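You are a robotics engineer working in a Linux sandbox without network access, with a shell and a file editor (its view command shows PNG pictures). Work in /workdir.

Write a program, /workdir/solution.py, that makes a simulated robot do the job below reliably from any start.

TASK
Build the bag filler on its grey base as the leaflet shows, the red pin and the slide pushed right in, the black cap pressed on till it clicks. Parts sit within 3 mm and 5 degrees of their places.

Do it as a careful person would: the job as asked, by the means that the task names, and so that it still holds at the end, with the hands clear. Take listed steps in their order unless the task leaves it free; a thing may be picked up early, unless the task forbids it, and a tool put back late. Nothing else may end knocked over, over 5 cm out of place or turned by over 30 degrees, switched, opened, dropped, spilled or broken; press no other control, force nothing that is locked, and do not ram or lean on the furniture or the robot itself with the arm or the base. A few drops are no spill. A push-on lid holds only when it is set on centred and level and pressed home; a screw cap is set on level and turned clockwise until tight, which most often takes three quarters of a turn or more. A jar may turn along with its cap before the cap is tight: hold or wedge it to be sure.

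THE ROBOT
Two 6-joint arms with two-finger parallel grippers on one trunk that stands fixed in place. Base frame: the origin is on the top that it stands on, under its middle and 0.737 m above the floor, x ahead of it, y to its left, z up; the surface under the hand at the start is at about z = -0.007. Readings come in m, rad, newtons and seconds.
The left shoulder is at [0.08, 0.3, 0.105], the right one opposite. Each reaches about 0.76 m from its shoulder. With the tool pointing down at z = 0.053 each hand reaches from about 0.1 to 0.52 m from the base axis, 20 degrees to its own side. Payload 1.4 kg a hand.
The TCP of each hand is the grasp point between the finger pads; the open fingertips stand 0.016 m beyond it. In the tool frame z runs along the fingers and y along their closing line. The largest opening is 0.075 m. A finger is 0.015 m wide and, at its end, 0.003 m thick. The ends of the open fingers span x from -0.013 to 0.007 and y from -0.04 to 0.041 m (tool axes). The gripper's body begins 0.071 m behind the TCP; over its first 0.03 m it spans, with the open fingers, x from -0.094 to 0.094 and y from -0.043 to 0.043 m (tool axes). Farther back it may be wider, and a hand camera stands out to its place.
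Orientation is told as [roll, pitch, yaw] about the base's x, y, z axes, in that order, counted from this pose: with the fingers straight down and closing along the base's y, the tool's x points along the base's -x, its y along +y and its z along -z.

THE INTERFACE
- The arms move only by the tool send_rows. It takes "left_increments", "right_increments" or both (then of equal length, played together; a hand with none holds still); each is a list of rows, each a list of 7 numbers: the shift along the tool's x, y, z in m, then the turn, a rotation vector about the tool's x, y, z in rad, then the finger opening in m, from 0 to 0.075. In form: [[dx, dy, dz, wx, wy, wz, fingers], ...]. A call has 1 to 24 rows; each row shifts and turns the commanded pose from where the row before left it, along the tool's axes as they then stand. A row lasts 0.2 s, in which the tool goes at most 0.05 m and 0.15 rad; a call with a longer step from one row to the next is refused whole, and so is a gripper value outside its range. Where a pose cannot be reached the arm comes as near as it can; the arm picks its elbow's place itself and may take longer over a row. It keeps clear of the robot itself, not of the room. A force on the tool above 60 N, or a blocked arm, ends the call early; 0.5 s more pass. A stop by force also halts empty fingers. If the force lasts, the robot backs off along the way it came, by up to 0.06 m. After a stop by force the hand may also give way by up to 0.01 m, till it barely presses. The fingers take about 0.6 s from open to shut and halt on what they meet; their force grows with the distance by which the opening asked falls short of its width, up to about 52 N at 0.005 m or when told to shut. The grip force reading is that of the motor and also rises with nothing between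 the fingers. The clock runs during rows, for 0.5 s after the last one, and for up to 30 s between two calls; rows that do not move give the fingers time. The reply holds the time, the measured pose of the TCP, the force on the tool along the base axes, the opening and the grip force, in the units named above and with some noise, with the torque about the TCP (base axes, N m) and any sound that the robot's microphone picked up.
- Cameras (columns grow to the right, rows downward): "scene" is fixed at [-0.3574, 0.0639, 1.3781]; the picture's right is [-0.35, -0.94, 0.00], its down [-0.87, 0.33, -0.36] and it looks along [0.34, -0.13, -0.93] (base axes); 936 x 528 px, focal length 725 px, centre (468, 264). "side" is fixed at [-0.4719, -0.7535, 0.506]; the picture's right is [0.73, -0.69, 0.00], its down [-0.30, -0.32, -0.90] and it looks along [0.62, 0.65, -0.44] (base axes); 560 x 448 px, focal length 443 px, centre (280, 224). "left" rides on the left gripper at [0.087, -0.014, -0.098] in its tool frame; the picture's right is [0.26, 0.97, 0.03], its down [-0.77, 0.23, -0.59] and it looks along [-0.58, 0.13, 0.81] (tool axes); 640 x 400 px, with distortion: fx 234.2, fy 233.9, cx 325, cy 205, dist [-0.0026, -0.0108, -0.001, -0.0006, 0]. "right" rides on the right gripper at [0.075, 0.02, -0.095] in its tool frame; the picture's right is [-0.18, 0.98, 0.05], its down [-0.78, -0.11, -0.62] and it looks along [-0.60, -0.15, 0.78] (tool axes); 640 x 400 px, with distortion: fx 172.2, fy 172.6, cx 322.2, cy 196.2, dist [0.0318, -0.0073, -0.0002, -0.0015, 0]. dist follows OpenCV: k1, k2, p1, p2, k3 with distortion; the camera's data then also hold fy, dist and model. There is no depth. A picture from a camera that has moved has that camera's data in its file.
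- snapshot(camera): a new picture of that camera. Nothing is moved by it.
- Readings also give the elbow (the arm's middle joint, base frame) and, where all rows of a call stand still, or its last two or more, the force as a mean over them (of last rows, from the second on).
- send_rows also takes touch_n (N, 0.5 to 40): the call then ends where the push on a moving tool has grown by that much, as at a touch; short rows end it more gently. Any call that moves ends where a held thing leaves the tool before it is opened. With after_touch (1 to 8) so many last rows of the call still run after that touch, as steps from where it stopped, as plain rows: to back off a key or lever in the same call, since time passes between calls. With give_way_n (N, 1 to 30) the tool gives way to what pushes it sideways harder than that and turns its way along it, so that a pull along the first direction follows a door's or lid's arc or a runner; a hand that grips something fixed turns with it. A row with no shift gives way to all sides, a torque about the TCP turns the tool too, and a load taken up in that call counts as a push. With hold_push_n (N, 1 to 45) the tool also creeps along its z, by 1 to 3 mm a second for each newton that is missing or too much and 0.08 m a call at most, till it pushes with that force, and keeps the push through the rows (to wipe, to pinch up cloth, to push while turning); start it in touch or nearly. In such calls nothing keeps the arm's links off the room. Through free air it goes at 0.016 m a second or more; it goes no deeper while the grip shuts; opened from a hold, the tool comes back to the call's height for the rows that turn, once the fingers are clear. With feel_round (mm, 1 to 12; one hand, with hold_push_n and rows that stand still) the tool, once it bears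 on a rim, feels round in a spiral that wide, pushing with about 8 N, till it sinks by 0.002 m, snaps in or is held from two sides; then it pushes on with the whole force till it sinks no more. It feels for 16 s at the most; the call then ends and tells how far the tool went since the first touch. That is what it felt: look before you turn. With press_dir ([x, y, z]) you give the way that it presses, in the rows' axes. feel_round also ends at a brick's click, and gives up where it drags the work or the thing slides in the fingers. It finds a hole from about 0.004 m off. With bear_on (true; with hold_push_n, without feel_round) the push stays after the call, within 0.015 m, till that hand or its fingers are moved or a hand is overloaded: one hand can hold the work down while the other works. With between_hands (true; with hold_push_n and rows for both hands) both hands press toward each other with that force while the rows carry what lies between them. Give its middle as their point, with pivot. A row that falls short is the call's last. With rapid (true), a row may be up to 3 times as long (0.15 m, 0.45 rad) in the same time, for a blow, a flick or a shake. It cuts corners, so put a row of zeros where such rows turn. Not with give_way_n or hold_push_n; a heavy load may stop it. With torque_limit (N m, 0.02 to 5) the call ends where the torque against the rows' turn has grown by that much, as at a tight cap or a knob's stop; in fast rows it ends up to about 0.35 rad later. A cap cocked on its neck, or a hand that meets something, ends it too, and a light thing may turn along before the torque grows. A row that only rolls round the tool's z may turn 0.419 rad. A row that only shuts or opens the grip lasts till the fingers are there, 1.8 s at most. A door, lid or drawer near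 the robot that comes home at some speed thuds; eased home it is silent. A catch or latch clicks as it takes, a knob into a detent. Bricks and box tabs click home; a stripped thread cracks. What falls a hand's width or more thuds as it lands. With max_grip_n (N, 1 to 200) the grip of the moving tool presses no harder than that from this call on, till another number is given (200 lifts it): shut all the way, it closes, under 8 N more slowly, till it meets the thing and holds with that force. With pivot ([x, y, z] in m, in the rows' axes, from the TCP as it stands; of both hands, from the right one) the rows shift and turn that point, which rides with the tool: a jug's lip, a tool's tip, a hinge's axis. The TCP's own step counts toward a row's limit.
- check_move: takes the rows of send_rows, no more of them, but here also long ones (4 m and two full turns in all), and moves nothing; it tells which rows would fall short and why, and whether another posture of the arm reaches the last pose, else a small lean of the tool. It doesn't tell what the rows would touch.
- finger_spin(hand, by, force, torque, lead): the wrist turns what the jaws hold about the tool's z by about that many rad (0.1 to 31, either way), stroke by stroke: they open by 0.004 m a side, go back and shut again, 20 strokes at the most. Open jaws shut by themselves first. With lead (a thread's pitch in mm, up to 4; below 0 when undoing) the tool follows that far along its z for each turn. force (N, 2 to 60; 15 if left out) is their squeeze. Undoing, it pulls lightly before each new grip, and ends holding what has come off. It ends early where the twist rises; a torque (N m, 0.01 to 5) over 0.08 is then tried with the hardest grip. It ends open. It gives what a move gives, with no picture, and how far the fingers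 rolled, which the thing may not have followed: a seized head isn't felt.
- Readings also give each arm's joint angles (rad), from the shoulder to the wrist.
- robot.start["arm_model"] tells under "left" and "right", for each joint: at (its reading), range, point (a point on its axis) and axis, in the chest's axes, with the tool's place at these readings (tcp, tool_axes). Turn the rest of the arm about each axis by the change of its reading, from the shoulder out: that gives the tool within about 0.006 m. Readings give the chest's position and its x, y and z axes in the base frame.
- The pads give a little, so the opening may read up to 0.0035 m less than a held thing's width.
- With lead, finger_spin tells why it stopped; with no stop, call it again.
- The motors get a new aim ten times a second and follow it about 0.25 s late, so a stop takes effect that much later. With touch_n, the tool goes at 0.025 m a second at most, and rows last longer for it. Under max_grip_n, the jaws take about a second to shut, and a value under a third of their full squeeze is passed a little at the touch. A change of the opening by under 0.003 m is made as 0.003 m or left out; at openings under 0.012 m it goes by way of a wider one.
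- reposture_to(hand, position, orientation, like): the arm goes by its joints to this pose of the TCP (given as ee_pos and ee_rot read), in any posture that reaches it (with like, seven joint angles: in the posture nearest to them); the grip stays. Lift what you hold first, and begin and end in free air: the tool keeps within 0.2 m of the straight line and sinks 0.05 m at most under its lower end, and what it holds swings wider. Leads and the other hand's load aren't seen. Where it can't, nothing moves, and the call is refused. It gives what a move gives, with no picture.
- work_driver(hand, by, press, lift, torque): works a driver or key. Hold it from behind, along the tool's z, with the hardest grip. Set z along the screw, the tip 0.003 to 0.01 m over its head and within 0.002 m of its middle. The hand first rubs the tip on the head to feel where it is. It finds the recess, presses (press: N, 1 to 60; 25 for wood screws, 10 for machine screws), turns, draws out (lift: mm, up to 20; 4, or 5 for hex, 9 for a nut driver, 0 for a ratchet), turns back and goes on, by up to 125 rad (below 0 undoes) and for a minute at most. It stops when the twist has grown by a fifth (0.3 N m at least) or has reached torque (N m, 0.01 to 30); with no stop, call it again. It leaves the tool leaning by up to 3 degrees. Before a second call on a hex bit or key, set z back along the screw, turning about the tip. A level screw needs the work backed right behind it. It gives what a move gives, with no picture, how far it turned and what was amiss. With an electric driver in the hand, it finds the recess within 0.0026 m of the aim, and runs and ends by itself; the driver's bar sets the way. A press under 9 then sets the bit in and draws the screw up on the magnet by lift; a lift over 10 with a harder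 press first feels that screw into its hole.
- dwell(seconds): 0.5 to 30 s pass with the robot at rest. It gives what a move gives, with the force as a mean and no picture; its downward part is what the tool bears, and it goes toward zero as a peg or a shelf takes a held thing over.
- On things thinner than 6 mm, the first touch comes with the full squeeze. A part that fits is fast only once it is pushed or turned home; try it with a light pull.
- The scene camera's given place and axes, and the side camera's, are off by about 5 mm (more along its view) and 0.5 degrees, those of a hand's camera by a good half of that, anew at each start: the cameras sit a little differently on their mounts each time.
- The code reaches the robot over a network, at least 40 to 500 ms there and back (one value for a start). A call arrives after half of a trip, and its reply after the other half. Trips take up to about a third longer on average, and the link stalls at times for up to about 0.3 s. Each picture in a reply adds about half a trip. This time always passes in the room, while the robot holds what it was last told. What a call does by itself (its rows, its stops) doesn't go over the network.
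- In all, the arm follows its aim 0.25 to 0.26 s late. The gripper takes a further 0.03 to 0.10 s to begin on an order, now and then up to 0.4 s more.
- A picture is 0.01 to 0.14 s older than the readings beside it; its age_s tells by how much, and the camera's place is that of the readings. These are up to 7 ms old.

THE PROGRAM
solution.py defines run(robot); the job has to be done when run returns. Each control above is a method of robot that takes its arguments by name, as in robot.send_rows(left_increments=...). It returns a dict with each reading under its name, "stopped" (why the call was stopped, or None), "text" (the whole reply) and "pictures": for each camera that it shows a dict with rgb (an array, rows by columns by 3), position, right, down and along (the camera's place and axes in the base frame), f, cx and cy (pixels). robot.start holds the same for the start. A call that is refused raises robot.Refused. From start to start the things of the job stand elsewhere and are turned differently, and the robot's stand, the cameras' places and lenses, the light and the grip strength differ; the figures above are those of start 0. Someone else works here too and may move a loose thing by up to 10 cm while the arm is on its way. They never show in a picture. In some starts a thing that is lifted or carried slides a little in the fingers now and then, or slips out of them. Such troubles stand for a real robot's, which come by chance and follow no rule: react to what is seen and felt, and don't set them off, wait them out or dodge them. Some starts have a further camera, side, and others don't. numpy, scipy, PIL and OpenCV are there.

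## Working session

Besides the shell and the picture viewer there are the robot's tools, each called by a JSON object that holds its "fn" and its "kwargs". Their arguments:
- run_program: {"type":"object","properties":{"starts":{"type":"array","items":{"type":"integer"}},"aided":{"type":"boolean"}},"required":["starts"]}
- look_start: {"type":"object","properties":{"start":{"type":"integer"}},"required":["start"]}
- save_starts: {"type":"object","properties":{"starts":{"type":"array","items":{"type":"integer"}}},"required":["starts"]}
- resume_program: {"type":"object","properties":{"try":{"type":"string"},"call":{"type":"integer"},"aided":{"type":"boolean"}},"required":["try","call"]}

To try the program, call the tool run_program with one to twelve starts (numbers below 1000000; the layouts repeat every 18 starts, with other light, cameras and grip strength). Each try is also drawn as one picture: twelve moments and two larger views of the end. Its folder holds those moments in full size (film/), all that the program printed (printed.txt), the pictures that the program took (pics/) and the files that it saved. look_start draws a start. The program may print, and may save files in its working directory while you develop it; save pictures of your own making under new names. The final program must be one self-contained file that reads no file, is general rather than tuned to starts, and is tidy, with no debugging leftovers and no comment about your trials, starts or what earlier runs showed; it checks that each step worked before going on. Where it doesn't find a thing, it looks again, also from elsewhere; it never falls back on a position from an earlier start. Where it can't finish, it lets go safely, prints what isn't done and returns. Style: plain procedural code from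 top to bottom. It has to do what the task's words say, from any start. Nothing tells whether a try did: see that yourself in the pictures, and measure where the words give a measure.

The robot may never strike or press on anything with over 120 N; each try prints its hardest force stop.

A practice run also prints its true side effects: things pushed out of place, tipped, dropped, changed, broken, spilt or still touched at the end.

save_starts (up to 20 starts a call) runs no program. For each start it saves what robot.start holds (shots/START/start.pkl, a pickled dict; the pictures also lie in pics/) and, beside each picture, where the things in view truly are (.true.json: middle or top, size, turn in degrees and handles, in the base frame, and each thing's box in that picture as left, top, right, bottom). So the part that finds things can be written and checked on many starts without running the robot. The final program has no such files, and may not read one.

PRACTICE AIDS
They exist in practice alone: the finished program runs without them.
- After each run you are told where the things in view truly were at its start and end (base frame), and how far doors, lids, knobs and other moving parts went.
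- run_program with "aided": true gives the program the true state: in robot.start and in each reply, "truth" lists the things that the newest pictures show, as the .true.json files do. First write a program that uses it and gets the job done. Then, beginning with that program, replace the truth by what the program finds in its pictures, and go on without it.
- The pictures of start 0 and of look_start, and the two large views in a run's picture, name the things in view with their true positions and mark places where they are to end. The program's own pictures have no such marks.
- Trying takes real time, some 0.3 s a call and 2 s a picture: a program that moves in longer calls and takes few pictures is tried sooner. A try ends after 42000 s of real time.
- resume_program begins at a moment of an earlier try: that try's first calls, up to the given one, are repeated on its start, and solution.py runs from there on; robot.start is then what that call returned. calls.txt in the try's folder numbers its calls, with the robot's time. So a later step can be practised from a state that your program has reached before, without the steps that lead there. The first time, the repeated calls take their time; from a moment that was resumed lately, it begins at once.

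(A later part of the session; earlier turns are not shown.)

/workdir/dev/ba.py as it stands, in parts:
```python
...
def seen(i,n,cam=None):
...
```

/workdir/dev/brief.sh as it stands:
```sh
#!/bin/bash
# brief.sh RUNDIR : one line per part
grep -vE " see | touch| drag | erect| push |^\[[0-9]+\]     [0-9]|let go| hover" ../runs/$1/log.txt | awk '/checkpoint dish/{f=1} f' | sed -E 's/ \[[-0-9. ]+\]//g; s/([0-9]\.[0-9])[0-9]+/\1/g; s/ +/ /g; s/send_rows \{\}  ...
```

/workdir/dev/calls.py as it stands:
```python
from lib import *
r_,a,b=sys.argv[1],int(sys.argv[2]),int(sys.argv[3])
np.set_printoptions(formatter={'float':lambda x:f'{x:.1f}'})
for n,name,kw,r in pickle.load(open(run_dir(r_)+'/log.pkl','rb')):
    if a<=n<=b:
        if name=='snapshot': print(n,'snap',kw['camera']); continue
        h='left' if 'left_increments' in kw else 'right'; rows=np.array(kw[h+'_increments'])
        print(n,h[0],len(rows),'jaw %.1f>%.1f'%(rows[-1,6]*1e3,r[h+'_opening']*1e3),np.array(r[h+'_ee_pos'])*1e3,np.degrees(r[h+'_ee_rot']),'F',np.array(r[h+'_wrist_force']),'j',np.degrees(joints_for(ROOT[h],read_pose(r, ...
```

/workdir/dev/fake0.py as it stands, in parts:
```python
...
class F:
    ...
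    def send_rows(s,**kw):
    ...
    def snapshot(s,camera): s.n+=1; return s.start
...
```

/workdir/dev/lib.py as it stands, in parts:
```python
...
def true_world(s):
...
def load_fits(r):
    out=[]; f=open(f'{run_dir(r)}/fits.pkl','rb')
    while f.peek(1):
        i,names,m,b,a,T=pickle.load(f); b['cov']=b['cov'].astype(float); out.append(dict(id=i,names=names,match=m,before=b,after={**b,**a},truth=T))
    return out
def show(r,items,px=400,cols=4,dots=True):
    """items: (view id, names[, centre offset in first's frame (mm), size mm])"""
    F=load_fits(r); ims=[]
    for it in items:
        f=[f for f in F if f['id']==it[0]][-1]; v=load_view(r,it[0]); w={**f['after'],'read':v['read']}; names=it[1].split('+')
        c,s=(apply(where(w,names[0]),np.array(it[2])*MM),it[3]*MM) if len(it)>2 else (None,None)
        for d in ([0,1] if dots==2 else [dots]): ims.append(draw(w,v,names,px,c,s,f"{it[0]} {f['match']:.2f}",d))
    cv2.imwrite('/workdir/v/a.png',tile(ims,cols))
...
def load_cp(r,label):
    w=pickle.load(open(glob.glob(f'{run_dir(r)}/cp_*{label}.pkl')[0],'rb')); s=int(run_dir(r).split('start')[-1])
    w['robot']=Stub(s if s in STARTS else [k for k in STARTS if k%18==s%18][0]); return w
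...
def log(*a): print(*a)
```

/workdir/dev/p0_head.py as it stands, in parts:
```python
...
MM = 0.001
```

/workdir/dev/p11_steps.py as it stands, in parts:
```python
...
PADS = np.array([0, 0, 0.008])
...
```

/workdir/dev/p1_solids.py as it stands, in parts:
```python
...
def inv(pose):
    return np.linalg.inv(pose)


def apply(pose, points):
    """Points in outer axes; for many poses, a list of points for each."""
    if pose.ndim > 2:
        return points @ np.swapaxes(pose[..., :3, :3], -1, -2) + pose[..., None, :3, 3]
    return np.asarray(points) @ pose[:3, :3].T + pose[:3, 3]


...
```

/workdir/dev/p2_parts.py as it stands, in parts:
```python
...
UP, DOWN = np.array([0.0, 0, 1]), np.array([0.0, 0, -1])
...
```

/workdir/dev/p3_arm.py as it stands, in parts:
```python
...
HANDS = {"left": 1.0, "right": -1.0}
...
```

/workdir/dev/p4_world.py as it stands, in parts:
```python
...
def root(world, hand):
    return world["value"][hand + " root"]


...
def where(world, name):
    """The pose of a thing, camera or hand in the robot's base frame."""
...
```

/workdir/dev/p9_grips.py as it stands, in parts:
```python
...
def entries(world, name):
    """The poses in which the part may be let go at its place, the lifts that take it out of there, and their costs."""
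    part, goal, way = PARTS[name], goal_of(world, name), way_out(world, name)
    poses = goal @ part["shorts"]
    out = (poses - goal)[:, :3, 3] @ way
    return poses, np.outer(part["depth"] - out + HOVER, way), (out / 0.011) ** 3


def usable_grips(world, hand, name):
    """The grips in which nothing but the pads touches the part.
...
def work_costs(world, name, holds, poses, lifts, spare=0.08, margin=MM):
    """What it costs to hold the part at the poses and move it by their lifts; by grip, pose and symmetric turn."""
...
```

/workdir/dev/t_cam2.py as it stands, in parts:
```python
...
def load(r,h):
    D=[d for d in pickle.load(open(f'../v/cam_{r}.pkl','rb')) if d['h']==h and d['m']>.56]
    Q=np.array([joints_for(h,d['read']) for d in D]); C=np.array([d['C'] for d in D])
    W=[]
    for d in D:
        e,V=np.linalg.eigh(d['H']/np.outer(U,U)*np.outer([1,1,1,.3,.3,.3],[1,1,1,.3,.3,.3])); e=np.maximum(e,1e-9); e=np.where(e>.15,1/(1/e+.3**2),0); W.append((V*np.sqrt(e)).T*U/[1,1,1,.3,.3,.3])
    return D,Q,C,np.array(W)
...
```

{"fn": "run_program", "kwargs": {"starts": [5,9,11,15,16,17,13], "aided": true}}

```text
start 5: the program ran to its end; ended at 973 s after 450 calls; force stops 0; side effects: none; picture: runs/026_start5/film.png
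truly, at the start (base frame, m): filler base middle [0.258, -0.026, 0.024], turned 82.0 degrees; spill dish middle [0.408, -0.134, 0.004], turned -85.0 degrees; filler column middle [0.564, 0.217, 0.078], turned 73.0 degrees; red locking pin middle [0.282, 0.289, 0.018], turned -96.0 degrees; filler head middle [0.365, 0.205, 0.034], turned -105.0 degrees; bag spout middle [0.056, -0.105, 0.021], turned 149.0 degrees; portion slide middle [0.216, -0.406, 0.015], turned -178.0 degrees; slide cover middle [0.214, -0.194, 0.005], turned 38.0 degrees; cracker hopper middle [0.429, -0.407, 0.036], turned -154.0 degrees; hopper lid middle [0.385, -0.265, 0.008], turned 29.0 degrees; column cap middle [0.115, 0.15, 0.001], turned -169.0 degrees; filler parts board middle [0.373, 0.21, 0.009], turned -96.0 degrees; insulating bar middle [0.25, -0.508, 0.0], turned -7.0 degrees; black arm grip middle [0.47, -0.55, 0.002], turned -101.0 degrees; filler leaflet middle [0.611, -0.075, 0.126], turned -96.0 degrees; jaw cover middle [0.213, -0.553, -0.001], turned -9.0 degrees
truly, at the end (base frame, m): filler base middle [0.258, -0.026, 0.024], turned 82.0 degrees; spill dish middle [0.303, -0.011, 0.016], turned -97.0 degrees; filler column middle [0.216, -0.075, 0.09], turned 82.0 degrees; red locking pin middle [0.221, -0.076, 0.027], turned 79.0 degrees; filler head middle [0.25, -0.032, 0.122], turned 82.0 degrees; bag spout middle [0.302, -0.011, 0.09], turned -114.0 degrees; portion slide middle [0.22, 0.002, 0.143], turned 82.0 degrees; slide cover middle [0.226, 0.0, 0.155], turned 82.0 degrees; cracker hopper middle [0.226, 0.001, 0.192], turned -73.0 degrees; hopper lid middle [0.227, 0.002, 0.241], turned 96.0 degrees; column cap middle [0.216, -0.074, 0.173],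 turned -177.0 degrees
the bag filler is built

start 9: the program ran to its end; ended at 1293 s after 569 calls; force stops 0; side effects: none; picture: runs/026_start9/film.png
truly, at the start (base frame, m): filler base middle [0.245, 0.31, 0.023], turned -91.0 degrees; spill dish middle [0.191, 0.123, 0.003], turned -74.0 degrees; filler column middle [0.312, 0.617, 0.085], turned -105.0 degrees; red locking pin middle [0.166, 0.627, 0.017], turned -95.0 degrees; filler head middle [0.289, 0.447, 0.033], turned 72.0 degrees; bag spout middle [0.075, 0.124, 0.02], turned 120.0 degrees; portion slide middle [0.174, 0.016, 0.014], turned -90.0 degrees; slide cover middle [0.381, 0.373, 0.004], turned -179.0 degrees; cracker hopper middle [0.405, -0.044, 0.035], turned -154.0 degrees; hopper lid middle [0.372, 0.16, 0.007], turned 68.0 degrees; column cap middle [0.068, 0.511, 0.0], turned -91.0 degrees; black arm grip middle [0.402, -0.205, 0.001], turned -91.0 degrees; filler leaflet middle [0.537, 0.387, 0.125], turned -88.0 degrees; heating element middle [0.387, -0.423, 0.015], turned -98.0 degrees; element board middle [0.387, -0.423, 0.005], turned -98.0 degrees; brass terminal nut middle [0.268, -0.265, -0.001], turned -134.0 degrees
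truly, at the end (base frame, m): filler base middle [0.245, 0.31, 0.023], turned -91.0 degrees; spill dish middle [0.202, 0.292, 0.015], turned 89.0 degrees; filler column middle [0.28, 0.364, 0.089], turned -91.0 degrees; red locking pin middle [0.274, 0.366, 0.026], turned -102.0 degrees; filler head middle [0.252, 0.318, 0.121], turned -91.0 degrees; bag spout middle [0.202, 0.29, 0.089], turned -166.0 degrees; portion slide middle [0.286, 0.288, 0.142], turned -91.0 degrees; slide cover middle [0.279, 0.289, 0.154], turned 89.0 degrees; cracker hopper middle [0.278, 0.288, 0.191], turned -109.0 degrees; hopper lid middle [0.278, 0.288, 0.24], turned 67.0 degrees; column cap middle [0.28, 0.364, 0.172], turned 163.0 degrees
the bag filler is built

start 11: the program ran to its end; ended at 652 s after 297 calls; force stops 0; side effects: none; picture: runs/026_start11/film.png
truly, at the start (base frame, m): filler base middle [0.291, -0.073, 0.022], turned 86.0 degrees; spill dish middle [0.445, -0.011, 0.002], turned -96.0 degrees; filler column middle [0.11, 0.182, 0.012], turned 99.0 degrees; red locking pin middle [0.236, 0.289, 0.016], turned -91.0 degrees; filler head middle [0.484, 0.419, 0.021], turned -110.0 degrees; bag spout middle [0.433, -0.311, 0.019], turned -109.0 degrees; portion slide middle [0.258, -0.374, 0.013], turned -98.0 degrees; slide cover middle [0.155, -0.203, 0.003], turned -107.0 degrees; cracker hopper middle [0.575, -0.302, 0.034], turned -92.0 degrees; hopper lid middle [0.44, -0.194, 0.006], turned -75.0 degrees; column cap middle [0.069, 0.166, -0.001], turned -155.0 degrees; filler parts board middle [0.334, 0.218, 0.007], turned -91.0 degrees; insulating bar middle [0.329, -0.51, -0.002], turned 2.0 degrees; black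 arm grip middle [0.539, -0.552, 0.001], turned -126.0 degrees; jaw cover middle [0.351, -0.592, -0.003], turned 13.0 degrees; filler leaflet middle [0.615, 0.023, 0.125], turned -90.0 degrees
truly, at the end (base frame, m): filler base middle [0.244, -0.006, 0.022], turned 93.0 degrees; spill dish middle [0.285, 0.015, 0.014], turned -87.0 degrees; filler column middle [0.11, 0.182, 0.012], turned 99.0 degrees; red locking pin middle [0.236, 0.289, 0.016], turned -91.0 degrees; filler head middle [0.484, 0.419, 0.021], turned -110.0 degrees; bag spout middle [0.433, -0.311, 0.019], turned -109.0 degrees; portion slide middle [0.258, -0.374, 0.013], turned -98.0 degrees; slide cover middle [0.155, -0.203, 0.003], turned -107.0 degrees; cracker hopper middle [0.575, -0.302, 0.034], turned -92.0 degrees; hopper lid middle [0.44, -0.194, 0.006], turned -75.0 degrees; column cap middle [0.069, 0.166, -0.001], turned -155.0 degrees
the dish has slipped out of the fingers
the dish has slipped out of the fingers
the dish has slipped out of the fingers
the dish has slipped out of the fingers
the dish has slipped out of the fingers
the dish has slipped out of the fingers
not in place: column, pin, head, cap, spout, slide, cover, hopper, lid

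start 15: the program ran to its end; ended at 542 s after 178 calls; force stops 0; side effects: none; picture: runs/026_start15/film.png
truly, at the start (base frame, m): filler base middle [0.304, 0.033, 0.025], turned -173.0 degrees; spill dish middle [0.46, 0.066, 0.005], turned -84.0 degrees; filler column middle [0.558, 0.34, 0.079], turned -141.0 degrees; red locking pin middle [0.165, 0.334, 0.019], turned -74.0 degrees; filler head middle [0.271, 0.296, 0.035], turned -88.0 degrees; bag spout middle [0.34, -0.089, 0.022], turned 28.0 degrees; portion slide middle [0.332, -0.286, 0.016], turned -173.0 degrees; slide cover middle [0.157, -0.129, 0.006], turned -168.0 degrees; cracker hopper middle [0.585, -0.199, 0.037], turned -168.0 degrees; hopper lid middle [0.467, -0.097, 0.009], turned -77.0 degrees; column cap middle [0.089, 0.14, 0.002], turned -2.0 degrees; insulating bar middle [0.373, -0.394, 0.001], turned 41.0 degrees; filler parts board middle [0.279, 0.293, 0.01], turned -74.0 degrees; black arm grip middle [0.556, -0.372, 0.004], turned -40.0 degrees; jaw cover middle [0.411, -0.479, 0.0], turned 12.0 degrees; brass terminal nut middle [0.453, -0.547, 0.002], turned -119.0 degrees
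truly, at the end (base frame, m): filler base middle [0.304, 0.033, 0.025], turned -173.0 degrees; spill dish middle [0.278, 0.073, 0.017], turned 7.0 degrees; filler column middle [0.363, 0.005, 0.091], turned -172.0 degrees; red locking pin middle [0.165, 0.334, 0.019], turned -76.0 degrees; filler head middle [0.273, 0.298, 0.035], turned -93.0 degrees; bag spout middle [0.34, -0.089, 0.022], turned 28.0 degrees; portion slide middle [0.332, -0.286, 0.016], turned -173.0 degrees; slide cover middle [0.157, -0.129, 0.006], turned -168.0 degrees; cracker hopper middle [0.585, -0.199, 0.037], turned -168.0 degrees; hopper lid middle [0.467, -0.097, 0.009], turned -77.0 degrees; column cap middle [0.089, 0.14, 0.002], turned -2.0 degrees
not in place: pin, head, cap, spout, slide, cover, hopper, lid

start 16: the program ran to its end; ended at 1244 s after 571 calls; force stops 0; side effects: none; picture: runs/026_start16/film.png
truly, at the start (base frame, m): filler base middle [0.328, 0.112, 0.026], turned -100.0 degrees; spill dish middle [0.161, 0.004, 0.006], turned 35.0 degrees; filler column middle [0.384, 0.537, 0.08], turned -139.0 degrees; red locking pin middle [0.316, 0.431, 0.02], turned -94.0 degrees; filler head middle [0.393, 0.345, 0.036], turned -100.0 degrees; bag spout middle [0.28, -0.079, 0.023], turned 8.0 degrees; portion slide middle [0.283, -0.199, 0.017], turned 3.0 degrees; slide cover middle [0.471, 0.05, 0.007], turned -38.0 degrees; cracker hopper middle [0.499, -0.245, 0.038], turned -24.0 degrees; hopper lid middle [0.439, -0.105, 0.01], turned -87.0 degrees; column cap middle [0.17, 0.247, 0.003], turned -33.0 degrees; filler parts board middle [0.41, 0.354, 0.011], turned -94.0 degrees; black arm grip middle [0.429, -0.39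, 0.005], turned -112.0 degrees; insulating bar middle [0.279, -0.32, 0.002], turned -36.0 degrees; jaw cover middle [0.286, -0.422, 0.002], turned -15.0 degrees; brass terminal nut middle [0.301, -0.516, 0.003], turned -58.0 degrees
truly, at the end (base frame, m): filler base middle [0.328, 0.112, 0.026], turned -100.0 degrees; spill dish middle [0.283, 0.099, 0.018], turned 80.0 degrees; filler column middle [0.372, 0.16, 0.092], turned 80.0 degrees; red locking pin middle [0.367, 0.161, 0.03], turned -103.0 degrees; filler head middle [0.336, 0.119, 0.125], turned -100.0 degrees; bag spout middle [0.282, 0.1, 0.093], turned 58.0 degrees; portion slide middle [0.364, 0.084, 0.145], turned -100.0 degrees; slide cover middle [0.357, 0.085, 0.157], turned -100.0 degrees; cracker hopper middle [0.356, 0.084, 0.194], turned 26.0 degrees; hopper lid middle [0.356, 0.082, 0.243], turned -115.0 degrees; column cap middle [0.371, 0.159, 0.175], turned -41.0 degrees
the bag filler is built

start 17: the program ran to its end; ended at 1156 s after 539 calls; force stops 0; side effects: none; picture: runs/026_start17/film.png
truly, at the start (base frame, m): filler base middle [0.32, 0.232, 0.024], turned -85.0 degrees; spill dish middle [0.13, 0.15, 0.004], turned 82.0 degrees; filler column middle [0.365, 0.39, 0.086], turned -146.0 degrees; red locking pin middle [0.256, 0.557, 0.018], turned -88.0 degrees; filler head middle [0.415, 0.596, 0.032], turned 102.0 degrees; bag spout middle [0.358, -0.031, 0.021], turned 23.0 degrees; portion slide middle [0.127, -0.011, 0.015], turned 140.0 degrees; slide cover middle [0.464, 0.232, 0.005], turned 15.0 degrees; cracker hopper middle [0.545, -0.065, 0.036], turned 164.0 degrees; hopper lid middle [0.455, 0.096, 0.008],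 turned -106.0 degrees; column cap middle [0.145, 0.41, 0.001], turned 69.0 degrees; jaw cover middle [0.341, -0.3, -0.001], turned 1.0 degrees; insulating bar middle [0.343, -0.214, 0.0], turned -7.0 degrees; black arm grip middle [0.511, -0.254, 0.002], turned -63.0 degrees; brass terminal nut middle [0.33, -0.407, 0.0], turned -78.0 degrees; brass terminal nut middle [0.234, -0.379, 0.0], turned -123.0 degrees
truly, at the end (base frame, m): filler base middle [0.32, 0.232, 0.024], turned -85.0 degrees; spill dish middle [0.279, 0.208, 0.016], turned 96.0 degrees; filler column middle [0.349, 0.29, 0.09], turned 95.0 degrees; red locking pin middle [0.344, 0.289, 0.027], turned -81.0 degrees; filler head middle [0.326, 0.241, 0.123], turned -85.0 degrees; bag spout middle [0.28, 0.209, 0.091], turned 74.0 degrees; portion slide middle [0.362, 0.215, 0.143], turned -85.0 degrees; slide cover middle [0.356, 0.215, 0.155], turned -85.0 degrees; cracker hopper middle [0.356, 0.214, 0.192], turned 172.0 degrees; hopper lid middle [0.357, 0.213, 0.241], turned -145.0 degrees; column cap middle [0.349, 0.289, 0.173], turned -45.0 degrees
the dish has slipped out of the fingers
the bag filler is built

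start 13: the program ran to its end; ended at 1221 s after 555 calls; force stops 0; side effects: none; picture: runs/026_start13/film.png
truly, at the start (base frame, m): filler base middle [0.335, 0.063, 0.027], turned -99.0 degrees; spill dish middle [0.175, 0.0, 0.007], turned -167.0 degrees; filler column middle [0.521, 0.19, 0.089], turned 78.0 degrees; red locking pin middle [0.316, 0.369, 0.021], turned -96.0 degrees; filler head middle [0.458, 0.502, 0.026], turned -158.0 degrees; bag spout middle [0.111, 0.087, 0.024], turned 155.0 degrees; portion slide middle [0.228, -0.16, 0.018], turned -170.0 degrees; slide cover middle [0.47, 0.022, 0.008], turned 65.0 degrees; cracker hopper middle [0.387, -0.236, 0.039], turned 92.0 degrees; hopper lid middle [0.373, -0.097, 0.011], turned -100.0 degrees; column cap middle [0.196, 0.222, 0.004], turned -77.0 degrees; filler parts board middle [0.407, 0.289, 0.012], turned -96.0 degrees; insulating bar middle [0.277, -0.377, 0.003], turned -6.0 degrees; black arm grip middle [0.436, -0.506, 0.006], turned -115.0 degrees; jaw cover middle [0.252, -0.456, 0.003], turned -9.0 degrees; brass terminal nut middle [0.191, -0.544, 0.004], turned -57.0 degrees
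truly, at the end (base frame, m): filler base middle [0.335, 0.063, 0.027], turned -99.0 degrees; spill dish middle [0.291, 0.048, 0.019], turned 81.0 degrees; filler column middle [0.378, 0.111, 0.093], turned 81.0 degrees; red locking pin middle [0.372, 0.112, 0.031], turned -98.0 degrees; filler head middle [0.343, 0.069, 0.126], turned -99.0 degrees; bag spout middle [0.29, 0.049, 0.094], turned -139.0 degrees; portion slide middle [0.372, 0.035, 0.147], turned -99.0 degrees; slide cover middle [0.366, 0.036, 0.159], turned -99.0 degrees; cracker hopper middle [0.366, 0.036, 0.196], turned 123.0 degrees; hopper lid middle [0.365, 0.034, 0.245], turned -78.0 degrees; column cap middle [0.377, 0.11, 0.176], turned -100.0 degrees
the bag filler is built
```

```bash
cd /workdir/dev; python3 judge.py '026*'; python3 moves.py '026*'; ./brief.sh 026_start11 | cut -c1-2500; ./brief.sh 026_start15| cut -c1-2000
```

```text
026_start11 297 calls BAD dis1.3 column[250, 89, -76, 6, 84] pin[350, -38, -10, 0, 0] head[171, -358, -24, -23, 15]
026_start13 555 calls OK dis2.0 col1.0 pin2.1 hea0.7 cap2.4 spo1.0 sli0.8 cov0.3 hop1.0 lid2.3
026_start15 178 calls BAD dis1.4 col0.4 pin[156, -346, -10, 0, 0] head[7, -274, -89, 80, 0] cap[256, -167, -170, 0, 0]
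026_start16 571 calls OK dis0.8 col0.4 pin0.9 hea0.4 cap2.4 spo1.2 sli1.5 cov2.1 hop1.9 lid2.1
026_start17 539 calls OK dis1.1 col1.2 pin2.0 hea1.0 cap2.2 spo1.2 sli1.4 cov1.4 hop1.6 lid1.6
026_start5 450 calls OK dis1.3 col0.8 pin1.3 hea1.5 cap2.2 spo1.1 sli0.6 cov0.7 hop1.6 lid1.6
026_start9 569 calls BAD dis1.5 col1.1 hea1.4 cap2.0 spo0.4 sli0.5 cov0.8 hop1.9 lid0.7 pin[-1, -3, -1, 0, 0]
026_start11 124-126(dish) base [-1,-15,30,0]; 126-128(dish) base [5,15,-30,-1]; 172-174(dish) base [-1,-5,0,2]; 195-197(dish) base [4,0,37,1]; 197-202(dish) base [-54,72,-37,5]
026_start13 
026_start15 133-138(pin) head [2,2,0,-5]
026_start16 190-195(pin) head [5,3,0,-1]; 190-195(pin) board [5,2,0,0]
026_start17 
026_start5 
026_start9 154-159(pin) head [-1,0,47,0]; 159-162(pin) head [-59,-304,3,169]; 162-164(pin) head [-10,6,-25,0]; 164-173(pin) head [15,-3,-37,-2]

[42] dish: [45] dish right 1.1; [54] find dish 0.8 3s; [56] dish left 1.5; [65] stopped in row 6 (left hand): the held thing left the tool; the commanded pose is now; [65] the dish has slipped out of the fingers; [70] find dish 1.0 1s; [72] dish left 1.5; [81] stopped in row 5 (left hand): the held thing left the tool; the commanded pose is now; [81] the dish has slipped out of the fingers; [86] find dish 1.1 2s; [88] dish left 1.5; [98] stopped in row 4 (left hand): the held thing left the tool; the commanded pose is now; [98] the dish has slipped out of the fingers; [106] dish right 9.8; [127] stopped in row 1 (right hand): the held thing left the tool; the commanded pose is n; [127] the dish has slipped out of the fingers; [134] dish right 9.2; [157] dish right 9.7; [173] stopped in row 2 (right hand): the held thing left the tool; the commanded pose is n; [173] the dish has slipped out of the fingers; [180] dish right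 3.7; [198] right (row 4: joint 4 at its end (1 is at the shoulder); [199] right (row 1: joint 4 at its end (1 is at the shoulder); [200] right (row 1: joint 4 at its end (1 is at the shoulder); [200] not brought; [200] set down; [201] stopped in row 5 (right hand): the held thing left the tool; the commanded pose is n; [201] the dish has slipped out of the fingers; [206] find dish 0.8 4s; [208] dish left 3.4; [242] relax; 
[247] column: [253] hole True; [253] column left inf; [258] hole True; [258] column left inf; [263] hole True; [263] column left inf; [268] hole True; [268] column left inf; [273] hole True; [273] column left inf; [278] hole True; [278] column left inf; [283] hole True; [283] column left inf; [288] hole True; [288] column left inf; [293] hole True; [293] column left inf; 
[297] end: [297] end 841s 118 pics; 

[40] dish: [43] dish left 1.1; [69] relax; 
[74] column: [79] hole True; [79] column left 2.6; [108] relax; 
[113] pin: [117] find pin 0.9 0s; [120] find pin 0.9 0s; [123] find pin 0.9 0s; [125] pin left 18.3 spots 1; [135] left (row 4: the arm would meet the robot's body; [141] pin left inf; [144] pin left inf; [147] pin left inf; [150] pin left inf; [153] pin left inf; [156] pin left inf; [159] pin left inf; [163] find pin 0.9 0s; [165] pin left 15.6 spots 1; [173] left (row 1: the arm would meet the robot's body; 
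[178] end: [178] end 807s 75 pics; 
```

```bash
cd /workdir/dev; awk -F'[][]' '$2>=43 && $2<=127' ../runs/026_start11/log.txt | cut -c1-170 | grep -v "base" | head -60; python3 calls.py 026_start11 57 66 | cut -c1-130; cat > t.py <<'E'
from lib import *
F=load_fits('026_start11'); ids=[f['id'] for f in F if f['names']==['dish'] and 56<=f['id']<=106]; print(ids)
show('026_start11',[(i,'dish') for i in sorted(set(ids))[:12]],px=300,cols=4)
E
python3 t.py
```

```text
[45]  see r45 dish 76 77 moved [0.3 -0.1 -0.2 -0.0 0.2 -0.2] err [0.2 -1.7 -0.7] yaw 0.2 tilt 0.4/0
[45] dish right cost 1.1 spots 0 [2.1 0.0 22.9] [0.1 0.0 -1.0] [0.0 1.0 0.0]
[49]  see r49 dish 16 22 NOT SEEN [0.0 0.0 0.0 0.0 0.0 0.0] err [-3.8 -62.7 -0.7] yaw 1.2 tilt 0.4/0
[53]  see r53 dish 16 26 NOT SEEN [0.0 0.0 0.0 0.0 0.0 0.0] err [-3.8 -62.7 -0.7] yaw 1.2 tilt 0.4/0
[54]  find dish 0.87 3s [446.8 49.9 -8.6]
[56]  see r56 dish 78 79 moved [1.5 -0.2 0.1 -0.0 0.3 -0.2] err [-0.7 -0.3 -0.6] yaw 0.1 tilt 0.3/0
[56] dish left cost 1.5 spots 0 [4.1 -0.0 22.4] [-0.3 -0.0 -1.0] [0.0 -1.0 0.0]
[60]  see l60 dish 80 80 moved [0.1 -0.2 -0.1 -0.1 0.0 -0.0] err [-0.5 -0.5 -0.7] yaw 0.1 tilt 0.4/0
[62]  see l62 dish 76 78 moved [0.1 0.2 0.1 -0.0 0.1 -0.2] err [-0.5 -0.2 -0.6] yaw -0.0 tilt 0.5/0
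[65]     send_rows {} stopped in row 6 (left hand): the held thing left the tool; the commanded pose is now the measured one
[65] the dish has slipped out of the fingers
[70]  find dish 1.09 1s [445.9 47.8 -8.6]
[72]  see l72 dish 73 74 moved [-0.1 0.2 0.0 -0.2 -0.2 0.3] err [-1.2 -2.9 -0.6] yaw 0.1 tilt 0.3/0
[72] dish left cost 1.5 spots 0 [4.1 -0.0 22.4] [-0.3 -0.0 -1.0] [0.0 -1.0 0.0]
[75]  see l75 dish 77 76 moved [-0.0 0.1 0.0 0.0 0.1 -0.1] err [-1.2 -2.9 -0.6] yaw -0.0 tilt 0.3/0
[77]  see l77 dish 77 78 moved [0.0 0.0 0.0 -0.0 0.1 -0.2] err [-1.1 -2.8 -0.5] yaw -0.2 tilt 0.3/0
[81]     send_rows {} stopped in row 5 (left hand): the held thing left the tool; the commanded pose is now the measured one
[81] the dish has slipped out of the fingers
[86]  find dish 1.19 2s [445.4 51.5 -8.5]
[88]  see l88 dish 72 73 moved [0.0 0.1 -0.0 -0.2 -0.1 0.0] err [-0.6 0.6 -0.6] yaw 0.1 tilt 0.1/0
[88] dish left cost 1.5 spots 0 [4.1 -0.0 22.4] [-0.3 -0.0 -1.0] [0.0 -1.0 0.0]
[91]  see l91 dish 78 79 moved [0.0 -0.1 -0.0 0.1 0.0 0.2] err [-0.6 0.5 -0.6] yaw 0.3 tilt 0.1/0
[93]  see l93 dish 75 75 moved [-0.0 0.0 0.0 -0.0 -0.0 0.1] err [-0.6 0.5 -0.6] yaw 0.4 tilt 0.1/0
[97]  see l97 dish 70 70 70 53 moved [0.0 -0.9 -0.0 0.7 0.5 0.0] err [0.0 -0.5 -1.0] yaw 0.6 tilt 0.7/0
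[98]     send_rows {} stopped in row 4 (left hand): the held thing left the tool; the commanded pose is now the measured one
[98] the dish has slipped out of the fingers
[100]  see l99 dish 56 59 55 moved [4.4 4.9 -5.5 6.8 -2.1 1.5] err [-48.0 -32.7 -4.7] yaw 1.5 tilt 6.9/22
[100] let go True [5.2 -4.1 -5.5 -1.6 -6.9 1.6] 2.7798325296486834
[103]  see l103 dish 63 72 72 moved [0.0 9.5 -2.8 -5.3 0.5 0.3] err [-48.0 -22.5 -7.5] yaw 1.7 tilt 1.7/22
[103] let go True [14.7 -3.5 -8.4 -1.4 -1.5 1.8] 5.549973127924986
[106]  see r106 dish 18 52 76 moved [-7.8 -15.9 -5.7 2.1 -2.9 2.2] err [-56.1 -38.8 -13.1] yaw 4.1 tilt 5.1/22
[106] dish right cost 9.8 spots 0 [0.0 -44.5 26.0] [0.0 -0.0 -1.0] [1.0 0.0 0.0]
[112]  see r112 dish 63 71 moved [1.9 -0.4 0.5 -0.7 0.5 -2.9] err [-54.1 -39.1 -12.5] yaw 1.2 tilt 4.2/22
[114]  see r114 dish 73 76 moved [-0.1 -0.1 0.1 -0.0 0.2 0.0] err [-54.2 -39.2 -12.4] yaw 1.2 tilt 4.1/22
[124]  see r124 dish 76 77 0 0 moved [-0.9 -0.2 0.8 -0.6 1.8 1.0] err [-55.9 -36.2 -8.1] yaw 1.0 tilt 2.9/23
[126]  see r126 dish 19 39 41 40 NOT SEEN [0.0 0.0 0.0 0.0 0.0 0.0] err [-75.4 -47.4 45.7] yaw 6.9 tilt 1.1/55
[127]     send_rows {} stopped in row 1 (right hand): the held thing left the tool; the commanded pose is now the measured one
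[127] the dish has slipped out of the fingers
57 r 17 jaw 75.0>74.9 [337.6 -386.7 551.8] [49.6 -86.5 -66.8] F [1.3 1.3 3.5] j [-19 -10 -49  61   1   3] 
58 l 15 jaw 75.0>74.9 [458.9 62.1 84.9] [3.9 -17.3 -100.7] F [0.8 -0.6 1.2] j [-30  39 -30  71 -15  68] 
59 l 10 jaw 75.0>74.9 [454.6 61.6 59.0] [0.3 -16.2 -100.1] F [-0.9 0.7 -0.3] j [-31  43 -30  71 -15  69] 
60 snap left
61 l 10 jaw 75.0>74.9 [453.6 56.2 36.5] [0.0 -16.5 -99.9] F [1.1 -1.0 -0.3] j [-31  43 -26  67 -15  68] 
62 snap left
63 l 10 jaw 75.0>74.9 [451.7 50.3 16.2] [-0.2 -16.5 -99.8] F [0.3 -0.7 -0.7] j [-32  45 -24  63 -15  67] 
64 l 1 jaw 0.0>54.9 [451.7 50.4 16.2] [-0.3 -16.5 -99.8] F [-3.5 1.1 0.1] j [-32  45 -24  63 -15  67] 
65 l 12 jaw 0.0>0.0 [453.3 50.7 62.7] [-0.5 -16.7 -100.0] F [-1.0 0.5 0.2] j [-32  45 -34  74 -16  68] stopped in row 6 (left hand
66 snap scene
[56, 60, 62, 72, 75, 77, 88, 91, 93, 97, 99, 103, 106]
```

View /workdir/v/a.png

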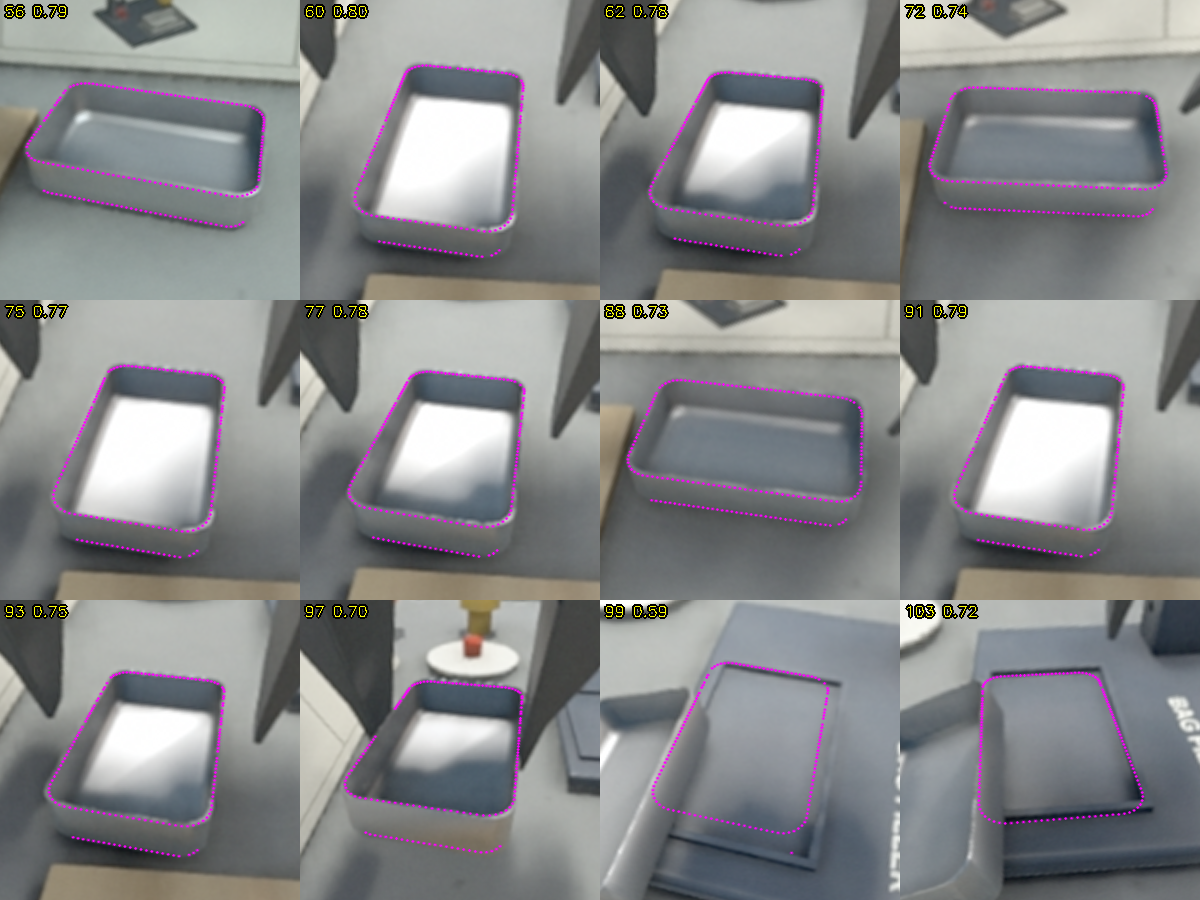

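```bash
cd /workdir/dev; cat > creep.py <<'E'
from lib import *
names=sys.argv[1].split(',')
for d in sorted(sum([glob.glob(f'/workdir/runs/{r}') for r in sys.argv[2:]],[])):
    r=d.split('/')[-1]; F=[]; f=open(d+'/fits.pkl','rb')
    while f.peek(1): F.append(pickle.load(f))
    L=pickle.load(open(d+'/log.pkl','rb')); out=''; 
    gf=max(l[3].get(h+'_gripper_force',0) for l in L for h in HANDS)
    for n in names:
        first=None; seen=set(); out+=f' | {n}:'
        for i,ns,m,b,a,T in F:
            if ns!=[n]: continue
            if b['parent'][n] not in HANDS: first=None; continue
            key=a['value'][n].tobytes()
            if key in seen: continue
            seen.add(key)
            if first is None: first=b['value'][n]; out+=f" [{i} w{b['opening'][b['parent'][n]]*1e3:.1f}]"
            m=a['value'][n]@inv(first); p=(apply(m,PADS)-PADS)*1e3; out+=f" {p[0]:.0f},{p[2]:.0f},{np.degrees(m[0,2]):.0f}"
    print(r[:3],r[9:],f'{gf:.0f}N',out)
E
python3 creep.py dish '023*' '025*' '026*' | cut -c1-260; awk -F'[][]' '$2>=43 && $2<=70' ../runs/026_start17/log.txt | cut -c1-150 | grep -v "base" | head -12
```

```text
023 0 53N  | dish: [52 w2.4] -1,-1,-3 0,3,1 2,-1,3
023 1 55N  | dish: [53 w55.2] -1,0,0 -1,1,0 -0,-0,1
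023 12 58N  | dish: [59 w55.1] -0,0,-1 0,1,-2 1,0,-1
023 2 52N  | dish: [53 w55.3] 0,-1,-0 2,-1,16 2,-1,16
023 4 54N  | dish: [53 w2.2] 2,-1,0 3,-4,2 3,-2,0 3,-2,0
023 7 53N  | dish: [54 w55.2] -1,-1,1 -1,1,-2 -2,2,-2
025 0 53N  | dish: [53 w2.0] -1,-1,2 -2,-1,1 -2,-1,1
025 1 55N  | dish: [54 w55.2] -1,0,-1 -0,1,-0 0,0,-1 0,0,-1 0,1,-2
025 8 54N  | dish: [46 w55.5] -0,-1,-0 1,-1,-0 1,-0,0
026 11 51N  | dish: [97 w55.3] -1,0,1 [124 w2.8] 1,-0,2 [172 w2.8] -1,2,4 [195 w2.8] 1,0,-2 -1,3,-23 [220 w2.1] 0,0,-0 -0,1,-0 0,0,-0 0,0,-0 0,1,0
026 13 60N  | dish: [53 w55.2] 0,-1,-1 0,-0,0 1,-1,0
026 15 51N  | dish: [54 w55.2] -0,1,-1 -1,1,15 -1,2,15
026 16 60N  | dish: [56 w55.1] -0,-1,-0 0,-1,-1 0,-1,-0
026 17 52N  | dish: [53 w55.2] -0,0,-0 1,3,0 -1,9,-3 [92 w55.2] 0,0,0 0,0,0
026 5 58N  | dish: [52 w55.0] -0,-0,1 -1,0,1 -0,-1,1
026 9 55N  | dish: [59 w55.2] -0,1,-0 -1,1,-2 -1,0,-1
[43]  see r43 dish 78 78 moved [-0.1 0.2 0.0 -0.0 -0.1 0.1] err [-2.7 0.1 -1.3] yaw 0.1 tilt 0.4/0
[43] dish left cost 0.9 spots 0 [-2.1 0.0 22.9] [-0.1 0.0 -1.0] [0.0 1.0 0.0]
[47]  see l47 dish 84 80 moved [-0.0 -0.0 0.3 -0.1 0.0 -0.1] err [-2.7 0.1 -1.0] yaw -0.1 tilt 0.2/0
[49]  see l49 dish 74 81 moved [0.4 0.1 0.4 -0.3 0.5 0.1] err [-2.2 0.3 -0.6] yaw 0.1 tilt 0.5/0
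[53]  see l53 dish 82 81 81 65 moved [-0.3 -0.3 -0.2 -0.2 -1.0 0.5] err [-2.3 1.0 -0.2] yaw 0.1 tilt 0.6/0
[55]  see l55 dish 80 81 82 67 moved [-0.1 1.6 -2.8 0.4 0.3 -0.4] err [-1.9 2.7 1.8] yaw -0.3 tilt 6.7/7
[60]  see r60,l58 dish 60/54 78/77 77/77 74/65 moved [-0.3 -1.7 -6.5 -2.8 -0.3 0.7] err [-2.1 1.4 -0.8] yaw 0.5 tilt 3.0/3
[60] grip won't do False
[60] set down
[66]  see l66 dish 83 83 moved [-0.5 0.4 -1.3 0.8 -1.6 0.4] err [-2.8 1.7 5.9] yaw 0.8 tilt 2.8/3
[66] dish left cost 1.2 spots 0 [-2.1 -0.0 22.9] [0.1 0.0 -1.0] [0.0 -1.0 0.0]
[70]  see l70 dish 86 87 moved [0.7 -0.6 -0.9 -1.0 0.3 -0.6] err [-2.0 1.3 5.0] yaw 0.2 tilt 3.5/3
```

```bash
cd /workdir/dev; cat > slides.py <<'E'
from lib import *
for d in sorted(sum([glob.glob(f'/workdir/runs/{r}') for r in sys.argv[1:]],[])):
    r=d.split('/')[-1]; F=[]; f=open(d+'/fits.pkl','rb')
    while f.peek(1): F.append(pickle.load(f))
    out=''; seen=set()
    for i,ns,m,b,a,T in F:
        n=ns[0]
        if len(ns)>1 or b['parent'][n] not in HANDS: continue
        key=a['value'][n].tobytes()
        if key in seen: continue
        seen.add(key); m=a['value'][n]@inv(b['value'][n]); p=(apply(m,PADS)-PADS)*1e3; g=DOWN@b['read'][b['parent'][n]][:3,:3]
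        if np.hypot(p[0],p[2])>3.4 or abs(m[0,2])>0.07: out+=f" {n}[{i}] {p[0]:.0f},{p[2]:.0f},{np.degrees(m[0,2]):.0f};"
    print(r[:3],r[9:],out)
E
python3 slides.py '018*' '023*' '025*' '026*' | cut -c1-300
```

```text
018 3  pin[250] -4,3,1; pin[252] -1,1,8; pin[257] 3,-4,-9; spout[410] -1,-2,-4;
023 0  pin[151] 2,-1,7; pin[157] 0,-2,-5;
023 1 
023 12  pin[200] 3,-4,1;
023 2 
023 4  dish[55] 1,-3,1; pin[207] -3,3,-3;
023 7  pin[131] 0,-1,8;
025 0  pin[130] -2,3,-2; pin[135] 4,-7,0;
025 1 
025 8 
026 11  dish[197] -3,3,-21;
026 13  pin[125] -7,7,2; pin[181] 4,-5,5;
026 15 
026 16  slide[399] 4,5,-1;
026 17  dish[60] -2,6,-3;
026 5  pin[135] 2,-3,-1;
026 9  pin[188] -7,9,-7; pin[190] -0,-4,6;
```

```bash
cd /workdir; cat > solution.py <<'E'
import numpy as np
def dish(r):
    ts=r["truth"]["things"] if isinstance(r["truth"],dict) else r["truth"]
    t=[t for t in ts if t["name"]=="spill dish"]
    return (t[0]["centre"],t[0]["tilt"]) if t else None
def run(robot):
    def go(rows,**k):
        r=robot.send_rows(left_increments=rows,**k); d=dish(robot.snapshot(camera="left"))
        print(r["clock"],r["stopped"],r["left_opening"],r["left_gripper_force"],np.round((np.array(d[0])-r["left_ee_pos"])*1e3),d[1])
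    go([[0,0,0,0,0,0,0]])
    go([[0.0035,0,-0.012,0,0,0,0]]*3)
    for i in range(8): go([[0,0,0,0,0,0,0]]*4)
    for i in range(4): go([[0.006,0,0.004,0,0.02,0,0],[-0.006,0,-0.004,0,-0.02,0,0]]*4)
E
```

```text
(no output)
```

{"fn": "resume_program", "kwargs": {"try": "026_start11", "call": 63, "aided": true}}

```text
start 11: the program ran to its end; ended at 176 s after 28 calls; force stops 0; side effects: none; picture: runs/027_start11/film.png
truly, at the start (base frame, m): filler base middle [0.291, -0.073, 0.022], turned 86.0 degrees; spill dish middle [0.445, -0.011, 0.002], turned -96.0 degrees; filler column middle [0.11, 0.182, 0.012], turned 99.0 degrees; red locking pin middle [0.236, 0.289, 0.016], turned -91.0 degrees; filler head middle [0.484, 0.419, 0.021], turned -110.0 degrees; bag spout middle [0.433, -0.311, 0.019], turned -109.0 degrees; portion slide middle [0.258, -0.374, 0.013], turned -98.0 degrees; slide cover middle [0.155, -0.203, 0.003], turned -107.0 degrees; cracker hopper middle [0.575, -0.302, 0.034], turned -92.0 degrees; hopper lid middle [0.44, -0.194, 0.006], turned -75.0 degrees; column cap middle [0.069, 0.166, -0.001], turned -155.0 degrees; filler parts board middle [0.334, 0.218, 0.007], turned -91.0 degrees; insulating bar middle [0.329, -0.51, -0.002], turned 2.0 degrees; black arm grip middle [0.539, -0.552, 0.001], turned -126.0 degrees; jaw cover middle [0.351, -0.592, -0.003], turned 13.0 degrees; filler leaflet middle [0.615, 0.023, 0.125], turned -90.0 degrees
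truly, at the end (base frame, m): filler base middle [0.291, -0.073, 0.022], turned 86.0 degrees; spill dish middle [0.448, 0.067, 0.006], turned -97.0 degrees; filler column middle [0.11, 0.182, 0.012], turned 99.0 degrees; red locking pin middle [0.236, 0.289, 0.016], turned -91.0 degrees; filler head middle [0.484, 0.419, 0.021], turned -110.0 degrees; bag spout middle [0.433, -0.311, 0.019], turned -109.0 degrees; portion slide middle [0.258, -0.374, 0.013], turned -98.0 degrees; slide cover middle [0.155, -0.203, 0.003], turned -107.0 degrees; cracker hopper middle [0.575, -0.302, 0.034], turned -92.0 degrees; hopper lid middle [0.44, -0.194, 0.006], turned -75.0 degrees; column cap middle [0.069, 0.166, -0.001], turned -155.0 degrees; filler leaflet middle [0.615, 0.023, 0.125], turned -90.0 degrees; filler parts board middle [0.334, 0.219, 0.007], turned -91.0 degrees
151.9 None 0.0549 49.1 [ -3.  -0. -14.] 0
153.4 None 0.056 0.0 [ -5.  -2. -32.] 5
154.1 stopped in row 1 (left hand): the held thing left the tool; the commanded pose is now the measured one 0.0 33.7 [ -6.  -2. -35.] 5
155.8 None 0.0 34.0 [ -6.  -2. -35.] 5
157.5 None 0.0 33.9 [ -6.  -2. -35.] 5
159.2 None 0.0 34.3 [ -6.  -2. -35.] 5
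160.9 None 0.0 34.0 [ -6.  -2. -35.] 5
162.6 None 0.0 33.7 [ -6.  -2. -35.] 5
164.2 None 0.0 33.5 [ -6.  -2. -35.] 5
165.9 None 0.0 33.8 [ -6.  -2. -35.] 5
168.4 None 0.0 33.5 [ -5.  -4. -33.] 5
170.9 None 0.0 34.1 [ -5.  -2. -33.] 5
173.4 None 0.0 33.9 [ -5.  -2. -33.] 5
175.9 None 0.0 33.8 [ -5.  -2. -32.] 5
```

```bash
cd /workdir/dev
cat > t.py <<'E'
from lib import *
w=load_cp('026_start11','end'); n='column'; print(w['doubtful'], where(w,n).round(3), where(w,'base')[:3,3], root(w,'left')[:3,3], root(w,'right')[:3,3])
wt=true_world(11); print(where(wt,n).round(3))
for W in (w,wt):
    W['failed']={h:[] for h in HANDS}
    holds=[g for h in HANDS for g in usable_grips(W,h,n)]; poses,lifts,outs=entries(W,n)
    here=work_costs(W,n,holds,where(W,n)[None],UP*.05,.06,-4*MM)[:,0].min(1); giv=work_costs(W,n,holds,poses,lifts).min((1,2))
    print(len(holds),np.isfinite(here).sum(),np.isfinite(giv).sum())
    for i in np.argsort(here)[:8]: g=holds[i]; print(g['hand'],g['pose'][:3,3]*1e3,g['pose'][:3,2],g['pose'][:3,1],here[i].round(1),giv[i].round(1))
E
python3 t.py
```

```text
set() [[ 0.16  0.1  -0.98  0.19]
 [-0.98  0.11 -0.15  0.19]
 [ 0.09  0.99  0.12  0.  ]
 [ 0.    0.    0.    1.  ]] [ 0.24 -0.01 -0.01] [0.06 0.3  0.1 ] [ 0.07 -0.3   0.11]
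[[-0.16 -0.    0.99  0.03]
 [ 0.99 -0.    0.16  0.17]
 [ 0.    1.    0.    0.01]
 [ 0.    0.    0.    1.  ]]
688 16 164
left [-0.   10.94 78.85] [ 0.   -0.99  0.1 ] [-1. -0.  0.] 0.5 inf
left [  0.   -10.94  78.85] [-0.    0.99  0.1 ] [1. 0. 0.] 0.5 inf
left [ 0.   -7.96 79.16] [-0.    0.99  0.1 ] [1. 0. 0.] 0.5 inf
left [-0.    7.96 79.16] [ 0.   -0.99  0.1 ] [-1. -0.  0.] 0.5 inf
left [ 0.   -7.96 79.16] [-0.    0.99  0.1 ] [1. 0. 0.] 0.8 inf
left [-0.    7.96 79.16] [ 0.   -0.99  0.1 ] [-1. -0.  0.] 0.8 inf
left [-0.   10.99 80.38] [ 0.   -1.   -0.03] [-1. -0.  0.] 6.1 inf
left [  0.   -10.99  80.38] [-0.    1.   -0.03] [1. 0. 0.] 6.1 inf
688 30 300
left [ -0.    10.46 135.4 ] [ 0.   -0.95 -0.31] [1. 0. 0.] 0.1 0.9
left [  0.   -10.46 135.4 ] [-0.    0.95 -0.31] [-1. -0.  0.] 0.1 0.9
left [  0.    -7.61 134.47] [-0.    0.95 -0.31] [-1. -0.  0.] 0.1 0.9
left [  0.    -7.61 134.47] [-0.    0.95 -0.31] [-1. -0.  0.] 0.1 0.9
left [ -0.     7.61 134.47] [ 0.   -0.95 -0.31] [1. 0. 0.] 0.1 0.9
left [ -0.     7.61 134.47] [ 0.   -0.95 -0.31] [1. 0. 0.] 0.1 0.9
left [ -0.    10.83 133.91] [ 0.   -0.98 -0.17] [1. 0. 0.] 0.1 1.4
left [  0.   -10.83 133.91] [-0.    0.98 -0.17] [-1. -0.  0.] 0.1 1.4
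```

```bash
cd /workdir/dev; cat > t2.py <<'E'
from lib import *
F=load_fits('026_start11'); ids=[f['id'] for f in F if f['names']==['column'] and 247<=f['id']<=256]; print(ids)
show('026_start11',[(i,'column+board+cap',(0,0,84),260) for i in sorted(set(ids))[:3]],px=420,cols=3)
E
python3 t2.py
```

```text
[251, 253, 256]
```

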